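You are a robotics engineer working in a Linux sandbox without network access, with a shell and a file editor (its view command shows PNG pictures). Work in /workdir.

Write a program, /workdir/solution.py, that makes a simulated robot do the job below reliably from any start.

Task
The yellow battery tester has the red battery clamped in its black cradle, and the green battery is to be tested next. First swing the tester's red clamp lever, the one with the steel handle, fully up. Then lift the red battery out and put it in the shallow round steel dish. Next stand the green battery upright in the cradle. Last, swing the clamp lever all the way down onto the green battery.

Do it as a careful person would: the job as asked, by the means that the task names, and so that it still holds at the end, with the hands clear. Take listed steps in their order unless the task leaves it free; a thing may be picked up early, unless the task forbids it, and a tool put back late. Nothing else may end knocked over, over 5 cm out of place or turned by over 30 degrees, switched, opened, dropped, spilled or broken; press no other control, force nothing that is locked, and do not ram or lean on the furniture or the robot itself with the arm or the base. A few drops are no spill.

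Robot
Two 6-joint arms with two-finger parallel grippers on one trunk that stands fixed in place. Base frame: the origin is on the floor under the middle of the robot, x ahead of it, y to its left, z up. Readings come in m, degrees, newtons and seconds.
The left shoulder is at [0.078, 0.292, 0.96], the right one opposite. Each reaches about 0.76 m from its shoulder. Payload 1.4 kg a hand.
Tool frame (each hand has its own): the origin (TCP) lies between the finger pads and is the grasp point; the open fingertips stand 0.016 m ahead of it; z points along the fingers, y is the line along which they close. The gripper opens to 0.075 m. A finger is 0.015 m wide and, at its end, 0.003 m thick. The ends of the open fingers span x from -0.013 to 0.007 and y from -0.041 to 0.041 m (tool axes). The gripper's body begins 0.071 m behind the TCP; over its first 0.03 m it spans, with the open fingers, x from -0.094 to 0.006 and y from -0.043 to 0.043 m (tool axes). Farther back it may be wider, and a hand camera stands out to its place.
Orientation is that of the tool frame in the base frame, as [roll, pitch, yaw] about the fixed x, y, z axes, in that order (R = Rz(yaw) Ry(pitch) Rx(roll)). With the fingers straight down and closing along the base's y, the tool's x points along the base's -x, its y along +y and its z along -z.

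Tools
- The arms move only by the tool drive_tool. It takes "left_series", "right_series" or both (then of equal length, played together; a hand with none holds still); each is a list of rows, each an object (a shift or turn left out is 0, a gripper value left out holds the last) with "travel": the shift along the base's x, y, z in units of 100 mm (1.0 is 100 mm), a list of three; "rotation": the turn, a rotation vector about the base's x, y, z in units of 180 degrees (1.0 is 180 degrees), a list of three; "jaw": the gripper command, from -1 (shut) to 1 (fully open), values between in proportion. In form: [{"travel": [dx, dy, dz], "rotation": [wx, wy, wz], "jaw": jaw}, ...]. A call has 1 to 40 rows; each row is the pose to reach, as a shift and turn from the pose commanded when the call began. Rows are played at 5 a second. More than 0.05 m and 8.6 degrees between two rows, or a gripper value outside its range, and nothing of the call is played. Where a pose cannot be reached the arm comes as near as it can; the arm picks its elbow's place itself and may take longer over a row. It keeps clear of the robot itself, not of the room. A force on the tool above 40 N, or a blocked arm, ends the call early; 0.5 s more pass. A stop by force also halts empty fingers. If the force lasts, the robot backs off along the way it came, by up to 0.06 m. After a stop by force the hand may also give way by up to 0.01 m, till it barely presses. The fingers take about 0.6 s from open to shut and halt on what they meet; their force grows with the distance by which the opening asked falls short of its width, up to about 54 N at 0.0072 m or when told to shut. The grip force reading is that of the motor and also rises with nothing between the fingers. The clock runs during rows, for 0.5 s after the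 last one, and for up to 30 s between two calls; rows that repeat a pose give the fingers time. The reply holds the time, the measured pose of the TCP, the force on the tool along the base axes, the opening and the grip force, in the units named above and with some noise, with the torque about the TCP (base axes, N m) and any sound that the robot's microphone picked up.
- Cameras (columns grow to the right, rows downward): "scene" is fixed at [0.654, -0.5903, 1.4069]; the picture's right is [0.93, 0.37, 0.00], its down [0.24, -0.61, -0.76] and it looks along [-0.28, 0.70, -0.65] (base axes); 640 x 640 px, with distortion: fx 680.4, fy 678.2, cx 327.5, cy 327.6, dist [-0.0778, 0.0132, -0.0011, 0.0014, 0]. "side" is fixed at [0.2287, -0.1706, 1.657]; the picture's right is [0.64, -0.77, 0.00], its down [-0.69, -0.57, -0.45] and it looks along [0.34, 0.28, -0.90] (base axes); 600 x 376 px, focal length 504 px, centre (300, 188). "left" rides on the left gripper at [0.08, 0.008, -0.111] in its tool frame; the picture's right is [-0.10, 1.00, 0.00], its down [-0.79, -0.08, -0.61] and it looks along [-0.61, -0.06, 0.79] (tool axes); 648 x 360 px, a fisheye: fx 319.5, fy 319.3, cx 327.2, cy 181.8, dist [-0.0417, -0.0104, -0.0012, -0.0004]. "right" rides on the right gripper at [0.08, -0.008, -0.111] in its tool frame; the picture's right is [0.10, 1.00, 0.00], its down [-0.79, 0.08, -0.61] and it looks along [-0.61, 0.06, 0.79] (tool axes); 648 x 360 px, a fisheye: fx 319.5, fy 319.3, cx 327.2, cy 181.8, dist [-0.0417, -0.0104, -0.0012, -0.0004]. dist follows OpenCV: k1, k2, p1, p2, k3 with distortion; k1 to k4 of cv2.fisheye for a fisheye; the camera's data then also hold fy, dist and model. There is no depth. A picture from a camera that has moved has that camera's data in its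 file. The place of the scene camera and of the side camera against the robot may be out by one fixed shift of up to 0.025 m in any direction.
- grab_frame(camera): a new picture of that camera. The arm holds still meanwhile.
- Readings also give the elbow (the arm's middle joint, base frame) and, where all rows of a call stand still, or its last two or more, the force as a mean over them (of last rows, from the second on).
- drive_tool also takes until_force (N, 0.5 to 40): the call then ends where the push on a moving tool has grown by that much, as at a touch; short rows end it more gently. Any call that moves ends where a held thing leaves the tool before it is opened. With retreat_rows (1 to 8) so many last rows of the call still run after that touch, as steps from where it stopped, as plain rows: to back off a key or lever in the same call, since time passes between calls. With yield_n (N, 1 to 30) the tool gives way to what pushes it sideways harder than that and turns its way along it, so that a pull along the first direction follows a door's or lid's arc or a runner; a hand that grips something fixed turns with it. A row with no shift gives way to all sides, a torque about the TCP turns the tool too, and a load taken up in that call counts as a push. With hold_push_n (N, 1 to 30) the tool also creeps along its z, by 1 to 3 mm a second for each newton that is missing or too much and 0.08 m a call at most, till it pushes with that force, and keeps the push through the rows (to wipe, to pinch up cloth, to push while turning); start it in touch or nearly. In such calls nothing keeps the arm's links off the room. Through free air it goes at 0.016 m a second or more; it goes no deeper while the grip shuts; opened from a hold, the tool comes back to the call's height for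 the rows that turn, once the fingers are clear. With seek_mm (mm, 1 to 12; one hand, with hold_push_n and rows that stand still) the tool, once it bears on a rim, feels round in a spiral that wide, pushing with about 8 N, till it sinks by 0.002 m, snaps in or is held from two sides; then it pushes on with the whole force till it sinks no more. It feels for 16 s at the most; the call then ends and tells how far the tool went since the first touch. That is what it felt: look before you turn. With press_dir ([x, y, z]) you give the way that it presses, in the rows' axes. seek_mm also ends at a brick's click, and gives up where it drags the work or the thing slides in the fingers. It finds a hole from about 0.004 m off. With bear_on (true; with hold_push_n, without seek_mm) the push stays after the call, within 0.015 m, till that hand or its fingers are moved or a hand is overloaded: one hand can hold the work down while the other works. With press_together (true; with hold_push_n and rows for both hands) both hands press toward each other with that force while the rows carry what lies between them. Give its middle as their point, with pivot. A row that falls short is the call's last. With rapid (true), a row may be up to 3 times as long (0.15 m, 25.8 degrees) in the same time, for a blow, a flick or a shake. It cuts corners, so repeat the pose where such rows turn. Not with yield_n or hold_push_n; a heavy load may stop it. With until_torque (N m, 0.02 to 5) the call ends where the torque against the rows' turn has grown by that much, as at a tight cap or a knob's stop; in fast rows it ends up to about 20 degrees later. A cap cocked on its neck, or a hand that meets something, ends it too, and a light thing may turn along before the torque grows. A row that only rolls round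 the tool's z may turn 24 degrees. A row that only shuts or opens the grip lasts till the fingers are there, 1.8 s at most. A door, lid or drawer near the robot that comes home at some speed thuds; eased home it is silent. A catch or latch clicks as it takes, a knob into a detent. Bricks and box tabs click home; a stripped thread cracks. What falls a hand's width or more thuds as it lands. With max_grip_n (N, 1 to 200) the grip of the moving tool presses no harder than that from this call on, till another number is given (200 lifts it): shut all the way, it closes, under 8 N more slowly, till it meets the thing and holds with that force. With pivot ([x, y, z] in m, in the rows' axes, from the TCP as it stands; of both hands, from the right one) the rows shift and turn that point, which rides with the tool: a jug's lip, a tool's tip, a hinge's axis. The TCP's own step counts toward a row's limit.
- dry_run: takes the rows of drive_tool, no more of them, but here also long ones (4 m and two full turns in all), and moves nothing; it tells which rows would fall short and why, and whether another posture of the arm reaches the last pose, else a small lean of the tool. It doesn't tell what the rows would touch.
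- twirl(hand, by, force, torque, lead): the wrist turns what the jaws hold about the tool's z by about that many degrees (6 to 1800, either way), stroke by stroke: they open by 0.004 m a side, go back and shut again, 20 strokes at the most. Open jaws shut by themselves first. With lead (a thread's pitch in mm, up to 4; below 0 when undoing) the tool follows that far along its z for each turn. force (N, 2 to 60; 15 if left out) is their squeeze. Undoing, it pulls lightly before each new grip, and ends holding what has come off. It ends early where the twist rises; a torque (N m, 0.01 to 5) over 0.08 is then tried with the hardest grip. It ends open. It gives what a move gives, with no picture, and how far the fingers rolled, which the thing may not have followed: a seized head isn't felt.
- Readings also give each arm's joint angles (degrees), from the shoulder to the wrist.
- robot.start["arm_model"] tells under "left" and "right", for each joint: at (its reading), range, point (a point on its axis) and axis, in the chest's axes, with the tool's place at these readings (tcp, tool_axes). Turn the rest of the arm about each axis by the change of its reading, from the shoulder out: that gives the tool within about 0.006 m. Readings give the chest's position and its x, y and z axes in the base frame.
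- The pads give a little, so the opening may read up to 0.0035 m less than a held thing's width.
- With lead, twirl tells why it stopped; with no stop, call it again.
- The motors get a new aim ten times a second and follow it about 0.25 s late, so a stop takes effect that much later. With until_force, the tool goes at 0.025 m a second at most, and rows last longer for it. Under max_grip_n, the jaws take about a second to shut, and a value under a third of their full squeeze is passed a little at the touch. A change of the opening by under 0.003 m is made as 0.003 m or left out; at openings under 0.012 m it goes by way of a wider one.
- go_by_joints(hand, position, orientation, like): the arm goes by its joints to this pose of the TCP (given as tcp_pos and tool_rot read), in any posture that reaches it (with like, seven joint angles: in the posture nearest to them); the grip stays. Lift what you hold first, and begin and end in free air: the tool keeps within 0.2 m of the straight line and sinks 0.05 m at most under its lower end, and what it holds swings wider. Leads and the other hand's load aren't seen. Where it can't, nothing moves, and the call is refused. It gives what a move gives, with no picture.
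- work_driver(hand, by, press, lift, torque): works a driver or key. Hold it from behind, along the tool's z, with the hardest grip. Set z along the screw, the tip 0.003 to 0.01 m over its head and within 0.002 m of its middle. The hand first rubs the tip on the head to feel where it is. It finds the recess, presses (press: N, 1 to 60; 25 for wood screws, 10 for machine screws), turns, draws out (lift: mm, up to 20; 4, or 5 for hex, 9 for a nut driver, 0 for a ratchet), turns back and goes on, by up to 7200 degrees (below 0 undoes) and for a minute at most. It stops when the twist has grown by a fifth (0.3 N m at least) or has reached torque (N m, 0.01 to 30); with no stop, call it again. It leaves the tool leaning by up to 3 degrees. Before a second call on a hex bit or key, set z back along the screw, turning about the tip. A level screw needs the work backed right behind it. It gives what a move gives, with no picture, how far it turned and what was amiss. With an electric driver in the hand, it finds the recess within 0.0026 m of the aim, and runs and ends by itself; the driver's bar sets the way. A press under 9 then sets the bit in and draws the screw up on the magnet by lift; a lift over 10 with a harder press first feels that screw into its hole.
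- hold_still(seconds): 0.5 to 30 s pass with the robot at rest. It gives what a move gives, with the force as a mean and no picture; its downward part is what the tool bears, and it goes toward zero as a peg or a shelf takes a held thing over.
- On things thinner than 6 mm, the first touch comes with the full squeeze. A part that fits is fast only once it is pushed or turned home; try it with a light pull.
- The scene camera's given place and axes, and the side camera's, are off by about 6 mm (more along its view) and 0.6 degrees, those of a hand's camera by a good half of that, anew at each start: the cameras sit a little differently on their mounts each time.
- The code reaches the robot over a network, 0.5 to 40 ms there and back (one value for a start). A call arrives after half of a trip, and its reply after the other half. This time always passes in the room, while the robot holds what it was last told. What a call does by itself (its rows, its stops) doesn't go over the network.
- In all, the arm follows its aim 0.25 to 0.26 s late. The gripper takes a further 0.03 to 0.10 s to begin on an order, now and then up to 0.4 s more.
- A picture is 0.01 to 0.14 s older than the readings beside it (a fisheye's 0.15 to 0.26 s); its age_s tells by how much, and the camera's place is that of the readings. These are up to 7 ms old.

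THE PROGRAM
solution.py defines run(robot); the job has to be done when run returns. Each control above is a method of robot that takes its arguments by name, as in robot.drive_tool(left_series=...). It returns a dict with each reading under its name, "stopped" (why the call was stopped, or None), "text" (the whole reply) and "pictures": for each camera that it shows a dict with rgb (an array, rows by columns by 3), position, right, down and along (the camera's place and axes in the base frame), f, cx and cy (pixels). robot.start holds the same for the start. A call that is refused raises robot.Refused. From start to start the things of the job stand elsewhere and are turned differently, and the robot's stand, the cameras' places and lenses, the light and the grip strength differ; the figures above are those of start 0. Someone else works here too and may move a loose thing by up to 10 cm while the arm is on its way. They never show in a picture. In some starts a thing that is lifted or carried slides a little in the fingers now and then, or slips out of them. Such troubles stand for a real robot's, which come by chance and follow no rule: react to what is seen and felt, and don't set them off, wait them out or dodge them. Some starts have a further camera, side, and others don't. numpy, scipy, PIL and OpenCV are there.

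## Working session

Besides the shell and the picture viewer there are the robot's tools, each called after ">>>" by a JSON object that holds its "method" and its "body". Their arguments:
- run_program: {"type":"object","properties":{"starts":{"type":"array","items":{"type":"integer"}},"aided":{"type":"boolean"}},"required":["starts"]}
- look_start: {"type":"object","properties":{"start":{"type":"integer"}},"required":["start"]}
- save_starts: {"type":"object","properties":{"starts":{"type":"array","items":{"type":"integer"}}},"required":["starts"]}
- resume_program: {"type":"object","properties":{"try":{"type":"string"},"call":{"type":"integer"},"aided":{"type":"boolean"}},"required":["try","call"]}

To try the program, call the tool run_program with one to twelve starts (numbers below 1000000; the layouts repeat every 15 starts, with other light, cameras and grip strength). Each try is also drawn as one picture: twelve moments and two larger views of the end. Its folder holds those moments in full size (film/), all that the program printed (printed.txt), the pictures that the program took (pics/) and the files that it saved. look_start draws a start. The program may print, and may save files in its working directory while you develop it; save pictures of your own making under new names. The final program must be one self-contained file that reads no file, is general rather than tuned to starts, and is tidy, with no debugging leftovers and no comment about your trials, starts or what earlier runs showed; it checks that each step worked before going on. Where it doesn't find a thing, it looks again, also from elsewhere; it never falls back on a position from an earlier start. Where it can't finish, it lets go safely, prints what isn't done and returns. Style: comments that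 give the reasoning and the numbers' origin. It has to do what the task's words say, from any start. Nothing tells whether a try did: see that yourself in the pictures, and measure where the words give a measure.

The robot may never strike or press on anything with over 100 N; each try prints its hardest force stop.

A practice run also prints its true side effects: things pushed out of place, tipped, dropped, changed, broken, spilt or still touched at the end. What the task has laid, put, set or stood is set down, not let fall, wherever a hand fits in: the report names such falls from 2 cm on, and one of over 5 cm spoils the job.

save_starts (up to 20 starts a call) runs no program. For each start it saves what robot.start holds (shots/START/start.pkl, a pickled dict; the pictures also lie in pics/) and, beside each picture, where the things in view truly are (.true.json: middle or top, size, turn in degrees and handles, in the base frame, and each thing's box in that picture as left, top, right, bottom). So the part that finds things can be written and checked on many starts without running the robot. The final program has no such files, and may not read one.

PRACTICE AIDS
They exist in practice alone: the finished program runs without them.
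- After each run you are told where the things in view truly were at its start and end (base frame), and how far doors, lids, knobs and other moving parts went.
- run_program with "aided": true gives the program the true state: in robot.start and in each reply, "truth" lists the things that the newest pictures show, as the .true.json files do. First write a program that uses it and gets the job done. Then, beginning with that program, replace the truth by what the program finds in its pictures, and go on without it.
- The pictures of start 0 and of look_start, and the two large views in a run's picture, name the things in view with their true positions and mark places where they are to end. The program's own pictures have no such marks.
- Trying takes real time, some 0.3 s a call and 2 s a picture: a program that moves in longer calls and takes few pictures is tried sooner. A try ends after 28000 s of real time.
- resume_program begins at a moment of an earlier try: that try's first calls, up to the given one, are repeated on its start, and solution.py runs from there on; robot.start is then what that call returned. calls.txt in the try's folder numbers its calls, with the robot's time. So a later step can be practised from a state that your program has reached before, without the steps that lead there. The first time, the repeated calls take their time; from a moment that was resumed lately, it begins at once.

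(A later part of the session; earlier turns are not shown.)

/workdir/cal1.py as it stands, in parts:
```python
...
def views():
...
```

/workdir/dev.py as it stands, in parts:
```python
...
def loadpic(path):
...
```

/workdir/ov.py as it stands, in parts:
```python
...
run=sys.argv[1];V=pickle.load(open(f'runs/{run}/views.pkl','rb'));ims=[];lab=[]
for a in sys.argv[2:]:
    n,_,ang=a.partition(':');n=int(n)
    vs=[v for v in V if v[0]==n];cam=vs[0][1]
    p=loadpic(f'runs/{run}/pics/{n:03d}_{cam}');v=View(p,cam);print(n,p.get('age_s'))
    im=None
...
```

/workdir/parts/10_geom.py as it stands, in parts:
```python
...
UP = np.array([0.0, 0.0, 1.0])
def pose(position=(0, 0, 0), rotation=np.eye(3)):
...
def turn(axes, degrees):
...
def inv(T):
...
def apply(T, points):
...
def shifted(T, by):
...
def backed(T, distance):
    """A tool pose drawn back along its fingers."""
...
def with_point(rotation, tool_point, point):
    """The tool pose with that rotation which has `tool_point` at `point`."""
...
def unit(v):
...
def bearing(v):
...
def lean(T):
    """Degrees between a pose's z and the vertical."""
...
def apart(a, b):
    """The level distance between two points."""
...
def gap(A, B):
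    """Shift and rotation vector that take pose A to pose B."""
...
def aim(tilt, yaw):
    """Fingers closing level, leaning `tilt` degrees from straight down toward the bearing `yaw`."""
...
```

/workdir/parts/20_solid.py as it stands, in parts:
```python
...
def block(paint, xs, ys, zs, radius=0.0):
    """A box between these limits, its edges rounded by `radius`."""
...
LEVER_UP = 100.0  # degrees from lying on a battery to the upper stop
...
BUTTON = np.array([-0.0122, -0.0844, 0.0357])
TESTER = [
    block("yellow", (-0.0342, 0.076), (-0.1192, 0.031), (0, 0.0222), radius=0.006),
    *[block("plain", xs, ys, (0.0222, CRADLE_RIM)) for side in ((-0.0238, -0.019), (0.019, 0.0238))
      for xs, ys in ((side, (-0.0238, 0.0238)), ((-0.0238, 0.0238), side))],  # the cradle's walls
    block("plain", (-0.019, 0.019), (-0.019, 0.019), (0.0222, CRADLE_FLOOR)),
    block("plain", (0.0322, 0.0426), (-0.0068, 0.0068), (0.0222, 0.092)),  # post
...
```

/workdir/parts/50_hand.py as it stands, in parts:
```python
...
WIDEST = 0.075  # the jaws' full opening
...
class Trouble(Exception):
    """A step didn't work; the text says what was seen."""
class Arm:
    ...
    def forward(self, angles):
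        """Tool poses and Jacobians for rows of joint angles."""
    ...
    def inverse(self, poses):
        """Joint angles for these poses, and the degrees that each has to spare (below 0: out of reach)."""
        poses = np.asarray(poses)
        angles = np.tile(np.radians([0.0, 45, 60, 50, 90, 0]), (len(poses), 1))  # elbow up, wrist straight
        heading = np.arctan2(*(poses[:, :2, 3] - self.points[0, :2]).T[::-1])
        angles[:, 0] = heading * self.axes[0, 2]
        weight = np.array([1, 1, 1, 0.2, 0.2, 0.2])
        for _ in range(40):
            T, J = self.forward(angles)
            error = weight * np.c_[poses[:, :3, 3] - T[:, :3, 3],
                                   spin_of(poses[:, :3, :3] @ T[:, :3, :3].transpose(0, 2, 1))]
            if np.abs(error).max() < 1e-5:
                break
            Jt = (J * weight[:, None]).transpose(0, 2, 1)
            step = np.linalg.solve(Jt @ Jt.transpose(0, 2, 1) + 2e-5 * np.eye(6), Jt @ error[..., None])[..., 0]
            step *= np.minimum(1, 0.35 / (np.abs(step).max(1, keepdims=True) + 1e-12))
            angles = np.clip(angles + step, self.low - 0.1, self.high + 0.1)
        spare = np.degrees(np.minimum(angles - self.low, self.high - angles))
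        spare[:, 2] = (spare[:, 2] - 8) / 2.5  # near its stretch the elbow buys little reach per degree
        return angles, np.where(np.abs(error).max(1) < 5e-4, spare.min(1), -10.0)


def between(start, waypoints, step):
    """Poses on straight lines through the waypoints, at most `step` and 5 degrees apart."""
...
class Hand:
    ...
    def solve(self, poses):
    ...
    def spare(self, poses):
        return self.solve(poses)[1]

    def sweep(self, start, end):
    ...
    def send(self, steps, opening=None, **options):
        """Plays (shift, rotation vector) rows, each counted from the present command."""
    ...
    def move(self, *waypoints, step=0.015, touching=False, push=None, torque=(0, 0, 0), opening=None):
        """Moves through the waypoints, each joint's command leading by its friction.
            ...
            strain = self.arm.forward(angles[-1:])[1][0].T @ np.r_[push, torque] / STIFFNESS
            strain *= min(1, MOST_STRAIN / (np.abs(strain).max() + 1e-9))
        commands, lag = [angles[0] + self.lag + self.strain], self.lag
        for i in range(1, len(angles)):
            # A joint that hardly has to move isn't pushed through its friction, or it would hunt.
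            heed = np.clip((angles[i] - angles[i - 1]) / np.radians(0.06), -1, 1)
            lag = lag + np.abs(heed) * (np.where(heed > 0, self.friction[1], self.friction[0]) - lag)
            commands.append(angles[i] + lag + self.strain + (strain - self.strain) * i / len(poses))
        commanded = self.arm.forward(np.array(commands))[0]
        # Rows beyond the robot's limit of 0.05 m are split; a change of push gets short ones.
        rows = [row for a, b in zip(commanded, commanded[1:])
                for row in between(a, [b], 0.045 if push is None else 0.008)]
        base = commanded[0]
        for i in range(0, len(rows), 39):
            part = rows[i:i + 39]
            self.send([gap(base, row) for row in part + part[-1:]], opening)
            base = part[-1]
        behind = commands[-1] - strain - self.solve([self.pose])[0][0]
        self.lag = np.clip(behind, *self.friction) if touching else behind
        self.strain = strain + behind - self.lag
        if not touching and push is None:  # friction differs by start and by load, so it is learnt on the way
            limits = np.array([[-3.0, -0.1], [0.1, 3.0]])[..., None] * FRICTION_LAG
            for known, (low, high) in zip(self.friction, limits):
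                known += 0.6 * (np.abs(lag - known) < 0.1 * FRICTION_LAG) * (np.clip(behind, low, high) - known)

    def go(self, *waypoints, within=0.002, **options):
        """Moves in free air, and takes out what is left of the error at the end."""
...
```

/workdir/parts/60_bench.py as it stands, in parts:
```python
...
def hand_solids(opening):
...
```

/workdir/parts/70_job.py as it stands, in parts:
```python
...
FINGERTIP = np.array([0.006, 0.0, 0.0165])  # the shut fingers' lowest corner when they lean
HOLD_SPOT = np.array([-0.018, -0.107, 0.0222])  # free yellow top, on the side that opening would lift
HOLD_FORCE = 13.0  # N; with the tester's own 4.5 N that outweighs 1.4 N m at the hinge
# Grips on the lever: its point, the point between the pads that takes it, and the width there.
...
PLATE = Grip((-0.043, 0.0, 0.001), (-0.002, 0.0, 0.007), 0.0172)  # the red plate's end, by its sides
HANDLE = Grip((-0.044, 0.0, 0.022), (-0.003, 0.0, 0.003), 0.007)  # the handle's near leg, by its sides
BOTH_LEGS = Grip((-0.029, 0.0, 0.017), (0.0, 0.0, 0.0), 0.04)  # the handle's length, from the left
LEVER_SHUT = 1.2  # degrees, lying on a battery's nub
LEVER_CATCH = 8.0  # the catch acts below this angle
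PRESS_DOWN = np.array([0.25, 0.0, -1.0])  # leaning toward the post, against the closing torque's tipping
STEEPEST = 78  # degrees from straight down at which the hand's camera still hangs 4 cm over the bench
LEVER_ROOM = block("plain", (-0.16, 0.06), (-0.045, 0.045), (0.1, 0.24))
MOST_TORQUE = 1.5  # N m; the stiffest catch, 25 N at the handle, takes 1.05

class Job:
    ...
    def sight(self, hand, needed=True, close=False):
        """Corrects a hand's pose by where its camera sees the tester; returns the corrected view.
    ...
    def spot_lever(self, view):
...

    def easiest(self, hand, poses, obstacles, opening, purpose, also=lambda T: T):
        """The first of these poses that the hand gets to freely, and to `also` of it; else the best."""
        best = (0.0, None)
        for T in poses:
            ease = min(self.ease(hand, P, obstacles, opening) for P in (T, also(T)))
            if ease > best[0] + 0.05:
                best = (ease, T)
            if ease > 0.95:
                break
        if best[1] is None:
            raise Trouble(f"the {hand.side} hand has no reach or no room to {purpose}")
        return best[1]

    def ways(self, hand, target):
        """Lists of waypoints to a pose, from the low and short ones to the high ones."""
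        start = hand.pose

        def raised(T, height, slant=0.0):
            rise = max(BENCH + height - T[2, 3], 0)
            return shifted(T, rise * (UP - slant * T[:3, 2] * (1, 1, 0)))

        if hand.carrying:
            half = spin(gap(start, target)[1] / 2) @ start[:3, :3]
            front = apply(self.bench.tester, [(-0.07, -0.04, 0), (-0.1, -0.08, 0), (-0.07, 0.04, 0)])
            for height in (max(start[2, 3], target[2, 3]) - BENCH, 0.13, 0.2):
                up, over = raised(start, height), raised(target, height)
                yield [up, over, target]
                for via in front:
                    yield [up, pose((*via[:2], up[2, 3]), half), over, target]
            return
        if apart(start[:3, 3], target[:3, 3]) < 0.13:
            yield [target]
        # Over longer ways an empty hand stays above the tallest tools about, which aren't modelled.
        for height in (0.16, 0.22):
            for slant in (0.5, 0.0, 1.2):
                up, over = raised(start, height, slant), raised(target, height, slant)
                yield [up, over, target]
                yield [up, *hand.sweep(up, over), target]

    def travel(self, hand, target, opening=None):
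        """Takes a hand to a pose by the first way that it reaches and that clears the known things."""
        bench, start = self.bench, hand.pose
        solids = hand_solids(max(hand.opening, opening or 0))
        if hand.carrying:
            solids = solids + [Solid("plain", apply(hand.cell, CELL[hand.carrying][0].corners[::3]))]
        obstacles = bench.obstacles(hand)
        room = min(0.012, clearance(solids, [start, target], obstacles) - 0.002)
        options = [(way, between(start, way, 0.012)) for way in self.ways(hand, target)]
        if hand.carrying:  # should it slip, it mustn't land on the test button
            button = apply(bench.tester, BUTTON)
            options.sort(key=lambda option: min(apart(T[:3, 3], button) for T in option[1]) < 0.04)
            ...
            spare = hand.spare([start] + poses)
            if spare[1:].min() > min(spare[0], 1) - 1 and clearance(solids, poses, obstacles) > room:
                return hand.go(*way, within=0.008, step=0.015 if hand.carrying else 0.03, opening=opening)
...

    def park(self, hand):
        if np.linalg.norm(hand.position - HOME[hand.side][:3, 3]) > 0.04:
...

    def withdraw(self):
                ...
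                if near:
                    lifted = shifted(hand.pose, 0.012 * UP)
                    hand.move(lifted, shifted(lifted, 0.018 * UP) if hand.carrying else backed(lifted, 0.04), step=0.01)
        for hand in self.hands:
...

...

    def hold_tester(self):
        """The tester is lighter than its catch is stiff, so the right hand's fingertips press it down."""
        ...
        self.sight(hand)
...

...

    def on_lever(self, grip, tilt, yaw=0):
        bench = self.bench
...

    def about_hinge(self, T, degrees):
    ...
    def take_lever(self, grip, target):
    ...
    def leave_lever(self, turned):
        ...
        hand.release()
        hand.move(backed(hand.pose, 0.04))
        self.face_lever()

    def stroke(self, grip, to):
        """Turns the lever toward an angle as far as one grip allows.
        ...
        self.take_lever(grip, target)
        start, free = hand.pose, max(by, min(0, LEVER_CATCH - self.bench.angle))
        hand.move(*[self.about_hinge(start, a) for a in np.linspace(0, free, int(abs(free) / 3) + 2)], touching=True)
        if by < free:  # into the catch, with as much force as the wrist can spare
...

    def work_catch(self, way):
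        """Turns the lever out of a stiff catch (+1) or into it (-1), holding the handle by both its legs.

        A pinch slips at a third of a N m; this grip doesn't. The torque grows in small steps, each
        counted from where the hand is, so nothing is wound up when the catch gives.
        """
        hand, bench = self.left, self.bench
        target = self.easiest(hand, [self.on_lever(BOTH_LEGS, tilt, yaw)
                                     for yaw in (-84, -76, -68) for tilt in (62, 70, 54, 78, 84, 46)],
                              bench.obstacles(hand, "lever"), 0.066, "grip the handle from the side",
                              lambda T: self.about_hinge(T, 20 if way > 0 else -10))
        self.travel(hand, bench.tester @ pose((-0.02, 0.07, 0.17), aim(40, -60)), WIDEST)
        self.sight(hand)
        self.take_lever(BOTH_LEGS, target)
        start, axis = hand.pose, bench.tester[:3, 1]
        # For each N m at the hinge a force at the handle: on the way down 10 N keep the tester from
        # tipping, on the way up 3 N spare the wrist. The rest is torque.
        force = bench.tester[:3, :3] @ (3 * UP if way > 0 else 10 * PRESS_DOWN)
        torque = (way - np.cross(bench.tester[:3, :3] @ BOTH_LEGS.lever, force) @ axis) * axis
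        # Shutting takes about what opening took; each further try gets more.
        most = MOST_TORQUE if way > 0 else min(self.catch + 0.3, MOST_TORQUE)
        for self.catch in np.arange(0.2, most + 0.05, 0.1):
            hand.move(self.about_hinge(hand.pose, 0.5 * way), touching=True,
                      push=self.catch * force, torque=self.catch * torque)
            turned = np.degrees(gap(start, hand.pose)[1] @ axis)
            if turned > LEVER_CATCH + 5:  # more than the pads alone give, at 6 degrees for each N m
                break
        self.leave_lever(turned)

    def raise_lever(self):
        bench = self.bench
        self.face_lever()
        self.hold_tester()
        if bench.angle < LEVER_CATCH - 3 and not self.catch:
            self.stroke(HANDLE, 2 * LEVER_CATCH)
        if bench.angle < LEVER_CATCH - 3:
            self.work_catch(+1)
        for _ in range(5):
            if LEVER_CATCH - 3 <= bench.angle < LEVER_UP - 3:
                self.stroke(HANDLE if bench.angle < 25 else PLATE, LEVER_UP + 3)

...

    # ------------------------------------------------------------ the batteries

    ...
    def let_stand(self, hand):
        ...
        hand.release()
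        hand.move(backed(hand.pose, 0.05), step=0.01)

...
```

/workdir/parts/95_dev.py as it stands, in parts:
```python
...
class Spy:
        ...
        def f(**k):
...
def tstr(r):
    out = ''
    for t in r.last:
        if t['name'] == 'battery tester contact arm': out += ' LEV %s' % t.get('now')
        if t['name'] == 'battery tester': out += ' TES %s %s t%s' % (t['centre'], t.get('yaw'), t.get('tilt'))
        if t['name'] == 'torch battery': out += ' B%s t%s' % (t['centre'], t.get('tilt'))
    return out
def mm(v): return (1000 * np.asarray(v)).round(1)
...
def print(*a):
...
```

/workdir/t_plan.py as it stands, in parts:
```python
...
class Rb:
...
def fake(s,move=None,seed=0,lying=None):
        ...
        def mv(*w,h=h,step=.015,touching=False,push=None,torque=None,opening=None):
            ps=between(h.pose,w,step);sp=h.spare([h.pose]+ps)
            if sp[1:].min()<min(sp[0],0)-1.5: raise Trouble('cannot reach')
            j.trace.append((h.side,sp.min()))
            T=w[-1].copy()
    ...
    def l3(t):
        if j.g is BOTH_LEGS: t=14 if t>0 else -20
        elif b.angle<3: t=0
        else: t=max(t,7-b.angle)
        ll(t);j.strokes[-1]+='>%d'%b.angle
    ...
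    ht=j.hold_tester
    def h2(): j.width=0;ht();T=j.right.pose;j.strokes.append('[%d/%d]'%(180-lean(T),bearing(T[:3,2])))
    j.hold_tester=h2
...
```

View /workdir/v/a.png

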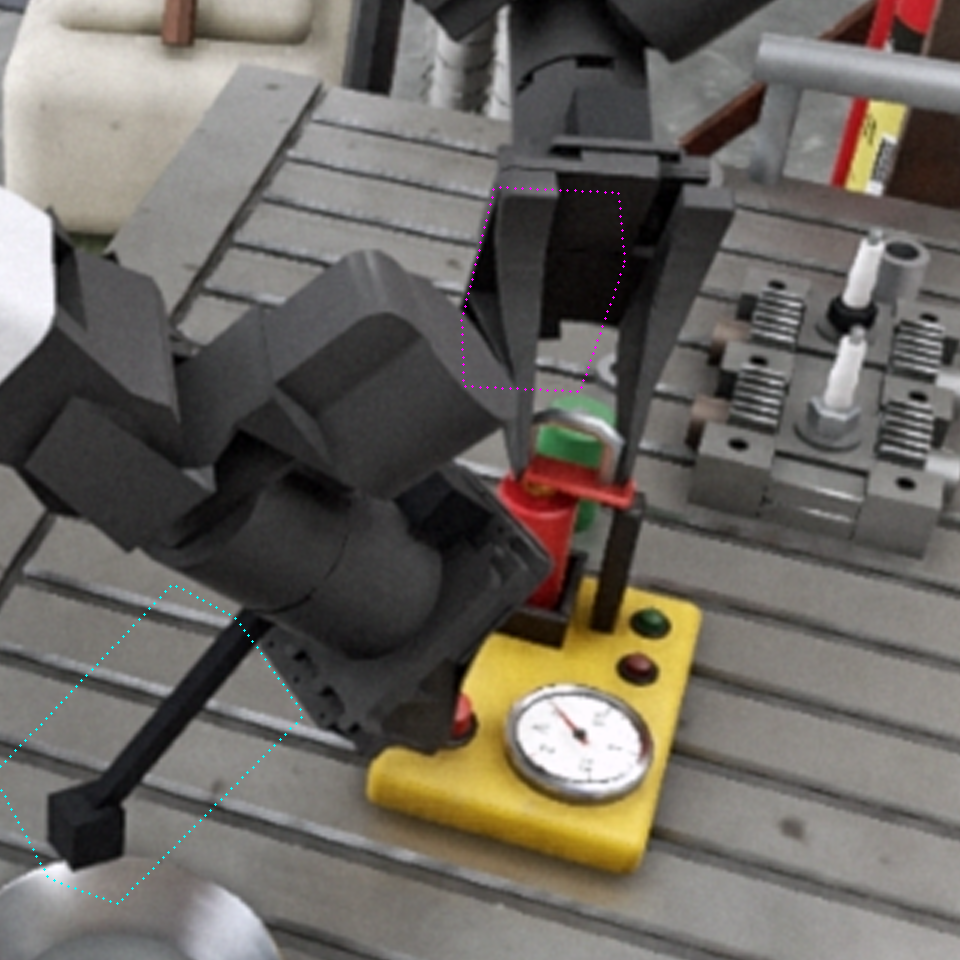

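```bash
cd /workdir && ls runs/016_start29/pics/*.png | wc -l; ls runs/016_start29/pics | tail -4; python ov.py 016_start29 137:100 139:100
```

```text
59
212_left.json
212_left.png
214_left.json
214_left.png
137 0.178
139 0.165
```

View /workdir/v/a.png

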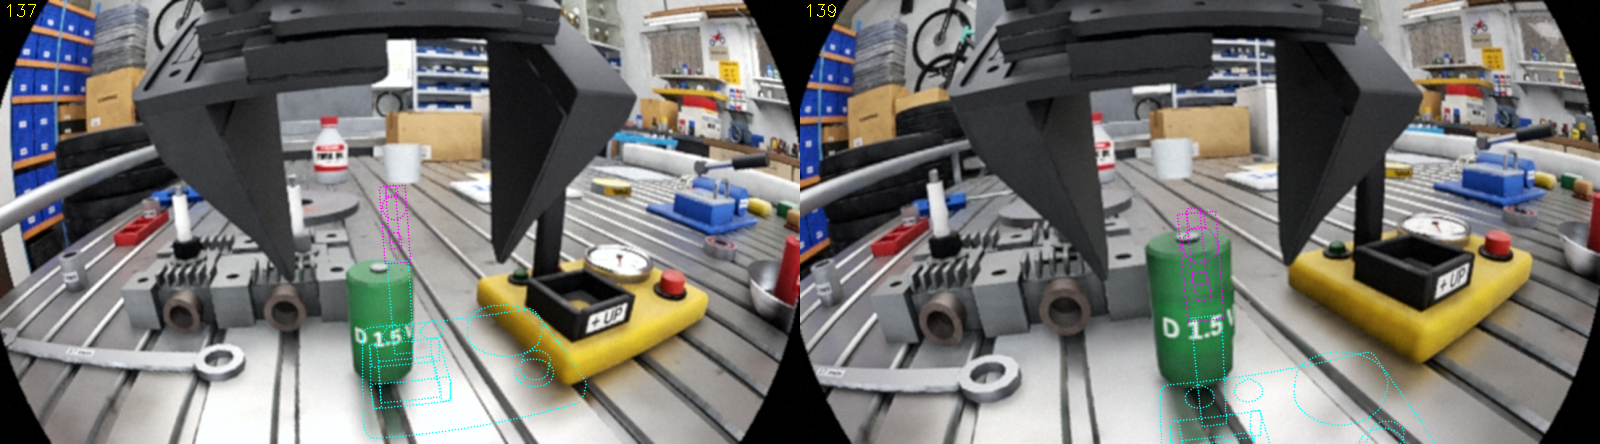

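```bash
cd /workdir && python - <<'E'
s=open('ov.py').read()
s=s.replace("for a in sys.argv[2:]:","grabs=[int(l.split()[0]) for l in open(f'runs/{run}/calls.txt') if 'grab_frame' in l]\nfiles=[f[:-4] for f in sorted(glob.glob(f'runs/{run}/pics/*.png')) if '/000_' not in f];print(len(grabs),len(files))\nfor a in sys.argv[2:]:")
s=s.replace("loadpic(f'runs/{run}/pics/{n:03d}_{cam}')","loadpic(files[grabs.index(n)])")
open('ov.py','w').write(s)
E
ls runs/016_start29/pics/*.png | xargs -n1 basename | tr '\n' ' '; grep grab runs/016_start29/calls.txt | awk '{printf "%s ",$1}'; python ov.py 016_start29 137:100 139:100
```

```text
000_left.png 000_right.png 000_scene.png 000_side.png 004_scene.png 005_side.png 008_left.png 010_left.png 013_right.png 015_right.png 017_right.png 019_right.png 025_left.png 027_left.png 037_left.png 040_left.png 042_left.png 052_left.png 055_left.png 057_left.png 067_left.png 069_left.png 072_left.png 084_left.png 092_scene.png 095_right.png 101_right.png 105_right.png 115_right.png 118_right.png 119_scene.png 134_scene.png 137_left.png 139_left.png 141_left.png 147_left.png 149_left.png 151_left.png 164_scene.png 166_left.png 168_left.png 171_scene.png 173_left.png 175_left.png 178_scene.png 180_left.png 182_left.png 185_scene.png 187_left.png 189_left.png 192_scene.png 194_left.png 197_left.png 200_scene.png 202_left.png 206_left.png 210_scene.png 212_left.png 214_left.png 3 4 6 8 10 12 14 16 20 22 30 32 34 42 44 46 54 56 58 68 73 75 81 84 93 95 96 109 111 113 115 120 122 124 135 137 139 141 143 145 147 149 151 153 155 157 159 161 164 166 168 172 175 177 179 55 55
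137 0.174
139 0.16
```

View /workdir/v/a.png

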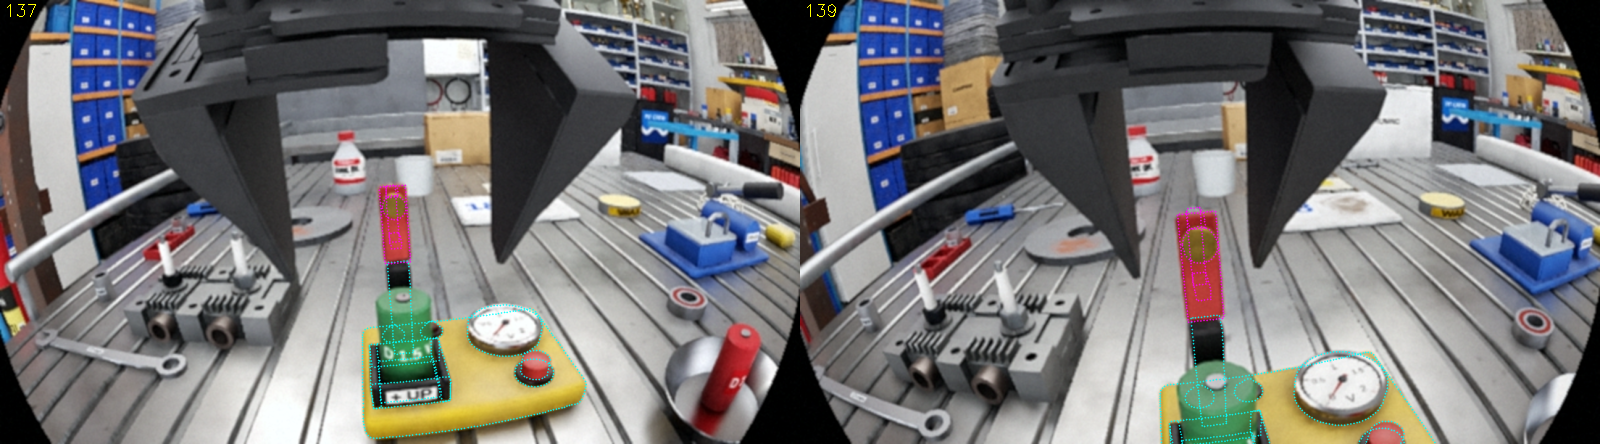

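```bash
cd /workdir && cat > still.py <<'E'
from dev import *
for run in sys.argv[1:]:
    st,calls=pickle.load(open(f'runs/{run}/calls.pkl','rb'))
    tm={int(l.split()[0]):float(l.split()[1]) for l in open(f'runs/{run}/calls.txt')}
    grabs=[int(l.split()[0]) for l in open(f'runs/{run}/calls.txt') if 'grab_frame' in l]
    files=[f[:-4] for f in sorted(glob.glob(f'runs/{run}/pics/*.png')) if '/000_' not in f]
    V=pickle.load(open(f'runs/{run}/views.pkl','rb'))
    for n,f in zip(grabs,files):
        side=f.split('_')[-1]
        if side not in('left','right'):continue
        p=json.load(open(f+'.json'));m,k,o=[c for c in calls if c[0]<n][-1]
        T=pose(o[side+'_tcp_pos'],turn('xyz',o[side+'_tool_rot']))
        d=np.array(p['position'])-apply(T,[.08,.008 if side=='left' else -.008,-.111])
        v=[v for v in V if v[0]==n][0]
        cam=v[2];fix=v[5]@inv(v[4]);dd=(fix@cam)[:3,3]-cam[:3,3]
        if np.linalg.norm(dd)>.007 or np.linalg.norm(d)>.001: print(run,n,side,'dt %.1f'%(tm[n]-tm[m]),'moved',(1000*d).round(1),'camfix',(1000*dd).round(1),'elbow',o[side+'_joint angles'][3],o[side+'_ft_force'])
E
python still.py 016_start29 016_start13
```

```text
016_start29 6 left dt 0.1 moved [-0.1 -0.2 -0.3] camfix [ 9.2 -0.5  0. ] elbow 62.8 [-5.7, 3.2, -2.7]
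016_start29 10 right dt 0.0 moved [-0.9  0.8 -0.1] camfix [-6.6 -3.6  5.4] elbow 65.5 [-6.9, -1.3, -2.3]
016_start29 16 right dt 0.0 moved [-0.8  0.9  0.1] camfix [-1.1 -4.3  2.3] elbow 68.8 [-0.1, -0.4, 2.2]
016_start29 20 left dt 0.1 moved [-0.1 -0.4 -0.4] camfix [ 8.3 -1.2 -4.4] elbow 117.4 [2.5, -1.9, 0.8]
016_start29 30 left dt 0.0 moved [-0.5 -0.3 -0.6] camfix [-8.7  2.   4.8] elbow 77.2 [-4.2, 1.8, -1.1]
016_start29 32 left dt 0.1 moved [ 0.1 -0.3 -0.5] camfix [ 8.4  2.2 -6. ] elbow 116.0 [0.5, 0.1, 2.0]
016_start29 42 left dt 0.0 moved [-0.2 -0.4 -0.2] camfix [-0.9  6.6  7.8] elbow 75.1 [-1.9, 2.3, -2.1]
016_start29 44 left dt 0.0 moved [-0.  -0.6 -0.2] camfix [ 6.4 -0.6 -6.1] elbow 115.1 [0.7, -0.1, 0.7]
016_start29 54 left dt 0.1 moved [ 0.1 -0.2 -0. ] camfix [-2.6 10.   6.3] elbow 75.9 [5.6, -3.3, 1.4]
016_start29 56 left dt 0.1 moved [ 0.1 -0.6 -0.7] camfix [ 9.3 -7.9 -0.4] elbow 109.3 [1.0, -0.4, 2.3]
016_start29 68 left dt 0.1 moved [-0.1 -0.  -0.6] camfix [-8.6 13.2  3.3] elbow 79.7 [-3.7, 2.3, -0.9]
016_start29 75 right dt 0.0 moved [-0.6  0.4 -0.2] camfix [-3.5 11.6 -7.8] elbow 61.6 [-5.3, -3.4, 0.3]
016_start29 84 right dt 0.0 moved [-0.6  1.1 -0.2] camfix [-2.   0.4 -1.3] elbow 37.4 [-3.4, -2.8, 0.3]
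016_start29 95 right dt 0.0 moved [-0.8  0.6 -0.2] camfix [ 2.7 -1.6  4.8] elbow 112.4 [-0.1, 1.4, 1.9]
016_start29 111 left dt 0.0 moved [-0.5 -0.3 -0.1] camfix [-19.2 -15.9   1.4] elbow 98.3 [0.0, 0.4, 2.1]
016_start29 139 left dt 0.0 moved [ 0.  -0.4  1.1] camfix [-11.5   2.9 -21.4] elbow 30.8 [-13.7, 6.4, -4.3]
016_start29 143 left dt 0.0 moved [-0.2 -0.3 -0.5] camfix [13.7 -3.4 22.3] elbow 72.1 [1.6, -1.3, 0.9]
016_start29 145 left dt 0.0 moved [ 0.  -0.3 -1.6] camfix [-11.5   2.4 -19. ] elbow 36.1 [-13.3, 6.8, -3.4]
016_start29 149 left dt 0.0 moved [-0.2 -0.4 -0.2] camfix [11.4 -2.4 18.9] elbow 73.3 [-1.0, 0.9, 0.7]
016_start29 151 left dt 0.0 moved [-0.3 -0.1  0. ] camfix [ -9.4   0.9 -13.7] elbow 38.8 [-13.4, 7.0, -5.6]
016_start29 155 left dt 0.0 moved [-0.2 -0.6 -0.3] camfix [ 8.3 -1.8 13.6] elbow 73.8 [-2.2, 2.1, 0.0]
016_start29 157 left dt 0.1 moved [-0.1 -0.6 -0.7] camfix [-10.3   2.7 -20.6] elbow 35.3 [-13.7, 7.3, -4.7]
016_start29 161 left dt 0.0 moved [-0.2 -0.4 -0.5] camfix [11.7 -2.3 20.3] elbow 73.2 [-1.2, 1.4, 0.7]
016_start29 164 left dt 0.0 moved [-0.4 -0.3 -0.4] camfix [-7.7  0.3 -2.6] elbow 34.3 [-10.0, 5.8, -3.9]
016_start29 172 left dt 0.1 moved [-0.2 -0.4 -0.6] camfix [-6.4  0.8 -4.2] elbow 31.8 [-3.9, 2.0, -1.6]
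016_start29 177 left dt 0.0 moved [-0.1 -0.1 -0.2] camfix [ 5.5 -2.1  4.4] elbow 74.1 [-3.2, 2.1, -0.3]
016_start29 179 left dt 0.1 moved [ 0.  -0.2  0.4] camfix [-10.6   4.3 -20.6] elbow 29.8 [-12.1, 5.7, -4.2]
016_start13 6 left dt 0.0 moved [-0.2  0.1 -0.4] camfix [ 8.4  5.5 -0.2] elbow 74.5 [-5.3, 2.6, -1.5]
016_start13 10 right dt 0.0 moved [-0.9 -0.8 -0.1] camfix [19.  -0.4  1. ] elbow 56.8 [-0.7, -0.2, 0.7]
016_start13 12 right dt 0.0 moved [-0.8 -0.9 -0.3] camfix [ 0.5 -0.9 -0.5] elbow 67.2 [-5.7, -2.4, 0.4]
016_start13 14 right dt 0.0 moved [-0.6 -1.  -0.2] camfix [ 0.1 -1.9 -0.5] elbow 63.8 [-0.5, -1.4, 0.2]
016_start13 18 right dt 0.0 moved [-0.9 -1.  -0.5] camfix [-0.2  2.8 -1.8] elbow 66.1 [-0.6, -0.7, -2.2]
016_start13 22 left dt 0.0 moved [ 0.1 -0.  -0.6] camfix [ 3.   2.4 -6.1] elbow 124.0 [0.2, 1.0, 1.1]
016_start13 35 left dt 0.0 moved [ 0.1  0.1 -0.5] camfix [ 4.6  3.  -5.8] elbow 122.4 [0.3, 0.3, 2.1]
016_start13 46 left dt 0.0 moved [ 0.1 -0.3 -0.2] camfix [0.8 1.4 7.3] elbow 76.8 [5.7, -1.7, 1.3]
016_start13 58 right dt 0.0 moved [-0.8 -0.7 -0.4] camfix [-0.  -1.5 -1.3] elbow 63.6 [-8.9, -3.8, -0.7]
016_start13 60 right dt 0.0 moved [-0.7 -1.3 -0.1] camfix [0.8 0.8 0.6] elbow 65.8 [2.4, 0.1, 1.3]
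016_start13 64 left dt 0.0 moved [ 0.4 -0.1 -0.3] camfix [ 3.5  2.9 -5.4] elbow 120.4 [0.4, 0.0, 3.8]
016_start13 74 left dt 0.0 moved [-0.2 -0.1 -0.3] camfix [-2.3  2.9  6.1] elbow 80.3 [5.2, -1.6, 1.6]
016_start13 87 left dt 0.0 moved [ 0.1  0.2 -0. ] camfix [-7.   0.8  4.1] elbow 83.2 [-4.4, 2.1, -1.8]
016_start13 166 left dt 0.0 moved [-0.3 -0.1 -0.1] camfix [-8.1 -3.1  0.6] elbow 80.0 [-9.3, 4.3, -1.7]
```

```bash
cd /workdir && python - <<'E'
def sub(a,b):
    global s
    assert a in s,a
    s=s.replace(a,b,1)
H,J,D='parts/50_hand.py','parts/70_job.py','parts/95_dev.py'
s=open(H).read()
sub('''        spare = np.degrees(np.minimum(angles - self.low, self.high - angles))
        spare[:, 2] = (spare[:, 2] - 8) / 2.5  # near its stretch the elbow buys little reach per degree
        return angles, np.where(np.abs(error).max(1) < 5e-4, spare.min(1), -10.0)''','''        spare = np.degrees(np.minimum(angles - self.low, self.high - angles)).min(1)
        return angles, np.where(np.abs(error).max(1) < 5e-4, spare, -10.0)''')
sub('''        return self.solve(poses)[1]
''','''        """For planning: an elbow bent by under 20 degrees buys no more reach, and friction rules the arm."""
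        angles, spare = self.solve(poses)
        return np.minimum(spare, (np.degrees(angles[:, 2]) - 20) / 3)
''')
sub('''        commanded = self.arm.forward(np.array(commands))[0]
        # Rows beyond the robot's limit of 0.05 m are split; a change of push gets short ones.
        rows = [row for a, b in zip(commanded, commanded[1:])
                for row in between(a, [b], 0.045 if push is None else 0.008)]
        base = commanded[0]
        for i in range(0, len(rows), 39):
            part = rows[i:i + 39]
            self.send([gap(base, row) for row in part + part[-1:]], opening)
            base = part[-1]
''','''        # At 3 degrees a joint and row the arm doesn't swing, and a row stays under the limit of 0.05 m.
        rows = [row for a, b in zip(commands, commands[1:])
                for row in np.linspace(a, b, int(np.abs(b - a).max() / np.radians(3)) + 2)[1:]]
        commanded = list(self.arm.forward(np.array(commands[:1] + rows))[0])
        for i in range(0, len(rows), 38):
            base, *part = commanded[i:i + 39]
            self.send([gap(base, row) for row in part + part[-1:] * 2], opening)  # two rows to come to rest
''')
open(H,'w').write(s)
s=open(J).read()
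sub('''HOLD_SPOT = np.array([-0.018, -0.107, 0.0222])  # free yellow top, on the side that opening would lift
''','''# Free yellow top to hold the tester down by: between cradle and test button, or beyond the button.
HOLD_SPOTS = np.array([[-0.018, -0.049, 0.0222], [0.007, -0.107, 0.0222]])
''')
sub('''LEVER_ROOM = block("plain", (-0.16, 0.06), (-0.045, 0.045), (0.1, 0.24))
''','')
sub('''min(spare[0], 1) - 1 and''','''min(spare[0], spare[-1], 1) - 1 and''')
sub('''    def easiest(self, hand, poses, obstacles, opening, purpose, also=lambda T: T):
        """The first of these poses that the hand gets to freely, and to `also` of it; else the best."""''','''    def easiest(self, hand, poses, obstacles, opening, also=lambda T: T):
        """The first of these poses that the hand gets to freely, and to `also` of it; else the best, or None."""''')
sub('''        if best[1] is None:
            raise Trouble(f"the {hand.side} hand has no reach or no room to {purpose}")
''','')
sub('''    def park(self, hand):''','''    def back_off(self, hand, distance, rise=0.0):
        """Draws a hand back along its fingers; where the arm can't, more toward its shoulder."""
        start = shifted(hand.pose, rise * UP)
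        inward = unit((hand.arm.points[0] - hand.position) * (1, 1, 0))
        ends = [shifted(backed(start, distance * (1 - share / 2)), distance * share * inward) for share in (0, 0.5, 1)]
        hand.move(start, ends[np.minimum(hand.spare(ends), 0).argmax()], step=0.01)

    def park(self, hand):''')
sub('''                    lifted = shifted(hand.pose, 0.012 * UP)
                    hand.move(lifted, shifted(lifted, 0.018 * UP) if hand.carrying else backed(lifted, 0.04), step=0.01)''','''                    self.back_off(hand, *((0.0, 0.03) if hand.carrying else (0.04, 0.012)))''')
sub('''        hand.move(backed(hand.pose, 0.05), step=0.01)''','''        self.back_off(hand, 0.05)''')
a=s.index('    def hold_tester('); b=s.index('    def on_lever(')
s=s[:a]+'''    def hold_tester(self, left_poses):
        """The tester is lighter than its catch is stiff, so the right hand's fingertips press it down."""
        hand, bench = self.right, self.bench
        obstacles = np.vstack([bench.obstacles(hand, "tester"), apply(bench.tester, BUTTON_AND_CRADLE)]
                              + [apply(T, solid.cloud) for T in left_poses for solid in hand_solids(0.064)])
        touch = self.easiest(hand, [with_point(bench.tester[:3, :3] @ aim(tilt, yaw), FINGERTIP, spot)
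                                    for spot in apply(bench.tester, HOLD_SPOTS)
                                    for tilt in (45, 52, 38) for yaw in (50, 35, 65, 20, 80, 5)],
                             obstacles, 0.0, lambda T: shifted(T, 0.03 * UP))
        if touch is None:
            raise Trouble("the right hand has no room to hold the tester")
        if not hand.located:
            self.travel(hand, shifted(backed(touch, 0.11), 0.05 * UP), WIDEST)
            self.sight(hand)
        self.travel(hand, shifted(backed(touch, 0.06), 0.03 * UP), WIDEST)
        self.sight(hand)
        hand.go(shifted(backed(touch, 0.02), 0.02 * UP), opening=0.0, within=0.004)
        self.sight(hand)
        hand.go(shifted(touch, 0.008 * UP), step=0.008, within=0.003)
        self.sight(hand)
        hand.move(shifted(touch, -0.002 * UP), step=0.004, touching=True)
        spot, tip = apply(touch, FINGERTIP), apply(hand.pose, FINGERTIP)
        if apart(tip, spot) > 0.007 or abs(tip[2] - spot[2]) > 0.007:
            raise Trouble("the fingertips didn't come to rest on the tester")
        # Leaning the push a little along the fingers spares the weak wrist, and friction still holds it.
        hand.move(shifted(hand.pose, min(spot[2] - tip[2], 0) * UP),
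                  push=HOLD_FORCE * (0.18 * unit(touch[:3, 2] * (1, 1, 0)) - UP))

    def face_lever(self, side=False):
        """Brings the left hand before or beside the lever, and measures the angle unless it shows edge on."""
        hand, bench = self.left, self.bench
        place, yaw = ((-0.03, 0.075, 0.165), -58) if side else ((-0.075, 0, 0.155), 0)
        lookout = self.easiest(hand, [bench.tester @ pose(place, aim(tilt, yaw)) for tilt in (38, 45, 52, 28, 60)],
                               bench.obstacles(hand), WIDEST)
        if lookout is None:
            raise Trouble("the left hand has no room to look at the lever")
        if not hand.located:
            self.travel(hand, shifted(backed(lookout, 0.03), 0.01 * UP), WIDEST)
            self.sight(hand)
        self.travel(hand, lookout, WIDEST)
        bench.angle = (self.spot_lever(self.sight(hand)) or [bench.angle])[0]

'''+s[b:]
sub('''        hand.move(backed(hand.pose, 0.04))
        self.face_lever()
''','''        self.back_off(hand, 0.04)
''')
a=s.index('    def work_catch('); b=s.index('    # ------------------------------------------------------------ the batteries')
s=s[:a]+'''    def work_catch(self, way):
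        """Turns the lever out of its catch (+1) or into it (-1), holding the handle by both its legs.

        A pinch slips at a third of a N m, so it serves only where this grip has no room. The torque grows
        in small steps, each counted from where the hand is, so nothing is wound up when the catch gives.
        """
        hand, bench = self.left, self.bench
        for grip, yaws in ((BOTH_LEGS, (-84, -76, -68)), (HANDLE, (0,))):
            target = self.easiest(hand, [self.on_lever(grip, tilt, yaw)
                                         for yaw in yaws for tilt in (62, 70, 54, 78, 84, 46)],
                                  bench.obstacles(hand, "lever"), grip.width + 0.026,
                                  lambda T: self.about_hinge(T, 18 if way > 0 else -10))
            if target is not None:
                break
        else:
            raise Trouble("the left hand has no room to grip the handle")
        self.face_lever(side=grip is BOTH_LEGS)
        if way > 0:
            self.hold_tester([target, backed(target, 0.04), self.about_hinge(target, 18)])
        self.take_lever(grip, target)
        start, (axis, handle) = hand.pose, apply(pose(rotation=bench.tester[:3, :3]), [(0, 1, 0), grip.lever])
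        # For each N m at the hinge a force at the handle: on the way down 10 N keep the tester from
        # tipping, on the way up 2 N spare the wrist. The rest is torque.
        force = bench.tester[:3, :3] @ (2 * UP if way > 0 else 10 * PRESS_DOWN)
        torque = (way - np.cross(handle, force) @ axis) * axis
        # Shutting takes about what opening took; each further try gets more.
        most = MOST_TORQUE if way > 0 else min(self.catch + 0.3, MOST_TORQUE)
        for self.catch in np.arange(0.2, most + 0.05, 0.1):
            hand.move(self.about_hinge(hand.pose, 0.5 * way), touching=True,
                      push=self.catch * force, torque=self.catch * torque)
            turned = np.degrees(gap(start, hand.pose)[1] @ axis)
            if turned > LEVER_CATCH + 5:  # more than the pads alone give, at 6 degrees for each N m
                break
        self.leave_lever(turned)

    def raise_lever(self):
        bench = self.bench
        if bench.angle < LEVER_CATCH + 2:
            return self.work_catch(+1)
        self.face_lever()
        for _ in range(5):
            if LEVER_CATCH < bench.angle < LEVER_UP - 3:
                self.stroke(HANDLE if bench.angle < 25 else PLATE, LEVER_UP + 2)
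                self.face_lever()

    def lower_lever(self):
        bench = self.bench
        if bench.angle < LEVER_CATCH + 3:
            return self.work_catch(-1)
        for _ in range(6):
            if bench.angle > LEVER_CATCH + 3:
                self.face_lever()
                self.stroke(*((PLATE, 25) if bench.angle > 45 else (HANDLE, LEVER_SHUT - 3)))

'''+s[b:]
sub('''        start, free = hand.pose, max(by, min(0, LEVER_CATCH - self.bench.angle))
''','''        start = hand.pose
        while abs(by) > 6 and hand.spare([self.about_hinge(start, by)])[0] < 0:  # a close look may cost reach
            by -= 3 * np.sign(by)
        free = max(by, min(0, LEVER_CATCH - self.bench.angle))
''')
sub('''HOLD_FORCE =''','''BUTTON_AND_CRADLE = np.vstack([solid.cloud for solid in TESTER if solid.corners[:, 2].max() > 0.03])
HOLD_FORCE =''')
open(J,'w').write(s)
s=open(D).read()
sub("""        if t['name'] == 'torch battery': out += ' B%s t%s' % (t['centre'], t.get('tilt'))
    return out""","""        if t['name'] == 'torch battery': cells += ' B%s t%s' % (t['centre'], t.get('tilt'))
        if t['name'] == 'battery tester test button' and abs(t['now']) > .0002: out += ' BUTTON %s' % t['now']
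    return out + cells""")
sub("    out = ''\n","    out = cells = ''\n")
open(D,'w').write(s)
s=open('t_plan.py').read()
sub("def h2(): j.width=0;ht();T=j.right.pose;j.strokes.append('[%d/%d]'%(180-lean(T),bearing(T[:3,2])))","def h2(a): j.width=0;ht(a);T=j.right.pose;j.strokes.append('[%d/%d y%.0f]'%(180-lean(T),bearing(T[:3,2]),1000*(T-b.tester)[1,3]))")
sub("sp=h.spare([h.pose]+ps)","sp=h.solve([h.pose]+ps)[1]");sub("j.trace.append((h.side,sp.min()))","j.trace.append((h.side,h.spare(ps).min()))")
sub("        elif b.angle<3: t=0\n","")
open('t_plan.py','w').write(s)
E
time python t_plan.py - 1
```

```text
0 0  T [0.6  0.07] G [0.   0.09] D [ 0.51 -0.18] l50/-22 l45/-13 [52/35 y-54] S-68/78>15 H78>49 P78>84 P78>100 P42>65 P42>30 H42>7 S-84/78>1 minspare 1  [] 0 Done. 5s
1 0  T [0.5  0.14] G [-0.14  0.15] D [ 0.37 -0.18] l45/10 l45/-1 [52/35 y-54] S-76/83>15 H78>73 P78>100 P17>42 H30>7 S-84/78>1 minspare 1  [] 0 Done. 4s
2 0  T [ 0.55 -0.04] G [0.   0.12] D [ 0.46 -0.26] r54/-1 l45/-24 [52/35 y-54] S-76/61>15 H78>49 P78>78 P78>100 P48>71 P48>42 H42>9 S-84/78>1 minspare 1  [] 0 Done. 4s
3 0  T [0.55 0.01] G [0.   0.12] D [ 0.46 -0.21] r45/-12 l50/-19 [52/35 y-54] S-76/61>15 H78>55 P78>90 P78>100 P42>65 P36>25 H48>7 S-84/78>1 minspare 1  [] 0 Done. 4s
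4 0  T [0.5  0.15] G [-0.03  0.15] D [ 0.31 -0.01] l45/11 l45/0 [51/49 y-114] S-76/61>15 H78>73 P78>100 P17>42 H30>7 S-84/78>1 minspare 1  [] 0 Done. 4s
5 0  T [0.55 0.1 ] G [-0.08  0.09] D [ 0.38 -0.17] l45/-6 r50/49 [52/35 y-54] S-76/83>15 H78>61 P78>100 P30>53 P48>25 H48>7 S-84/78>1 minspare -0  [] 0 Done. 4s
6 0  T [0.45 0.12] G [-0.07 -0.01] D [ 0.29 -0.15] l45/-10 l45/-31 [52/35 y-54] S-76/83>15 H78>78 P72>100 P12>36 H36>7 S-84/78>1 minspare 1  [] 0 Done. 4s
7 0  T [0.5  0.04] G [-0.04  0.2 ] D [ 0.37 -0.07] r45/7 l50/-9 [38/79 y-54] S-84/70>15 H78>67 P78>100 P30>53 P48>25 H48>7 S-84/78>1 minspare 2  [] 0 Done. 4s
8 0  T [0.5  0.09] G [-0.07  0.07] D [ 0.35 -0.19] l45/-10 l45/-20 [52/35 y-54] S-84/83>15 H78>67 P78>100 P24>48 P54>25 H48>7 S-84/78>1 minspare 1  [] 0 Done. 4s
9 0  T [0.55 0.16] G [0.   0.12] D [ 0.46 -0.06] l50/0 l50/-2 [52/35 y-54] S-76/61>15 H78>67 P78>100 P30>53 P48>25 H48>7 S-84/78>1 minspare 2  [] 0 Done. 4s
10 0  T [0.5  0.18] G [-0.03  0.15] D [ 0.29 -0.09] l50/0 l50/3 [52/35 y-54] S-76/61>15 H78>73 P78>100 P17>42 H30>7 S-76/78>1 minspare 2  [] 0 Done. 4s
11 0  T [0.5  0.06] G [0.   0.12] D [ 0.41 -0.16] r45/9 r50/47 [52/35 y-54] S-84/61>15 H78>67 P78>100 P24>48 P54>25 H48>7 S-84/78>1 minspare 1  [] 0 Done. 4s
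12 0  T [0.5 0.1] G [-0.03  0.15] D [ 0.41 -0.26] r45/11 l45/-7 [52/35 y-54] S-84/61>15 H78>67 P78>100 P24>48 P54>25 H48>7 S-84/78>1 minspare 1  [] 0 Done. 4s
13 0  T [0.6  0.11] G [0.   0.12] D [ 0.51 -0.11] l45/10 l45/-7 [52/35 y-54] S-68/70>15 H78>55 P78>90 P78>100 P42>65 P36>25 H48>7 S-84/78>1 minspare 1  [] 0 Done. 5s
14 0  T [0.6  0.06] G [0.   0.12] D [ 0.51 -0.16] l45/-8 l45/-12 [52/35 y-54] S-68/70>15 H78>49 P78>84 P78>100 P48>71 P42>36 H42>7 S-84/78>1 minspare 1  [] 0 Done. 5s
real	1m5.269s
user	1m5.144s
sys	0m0.170s
```

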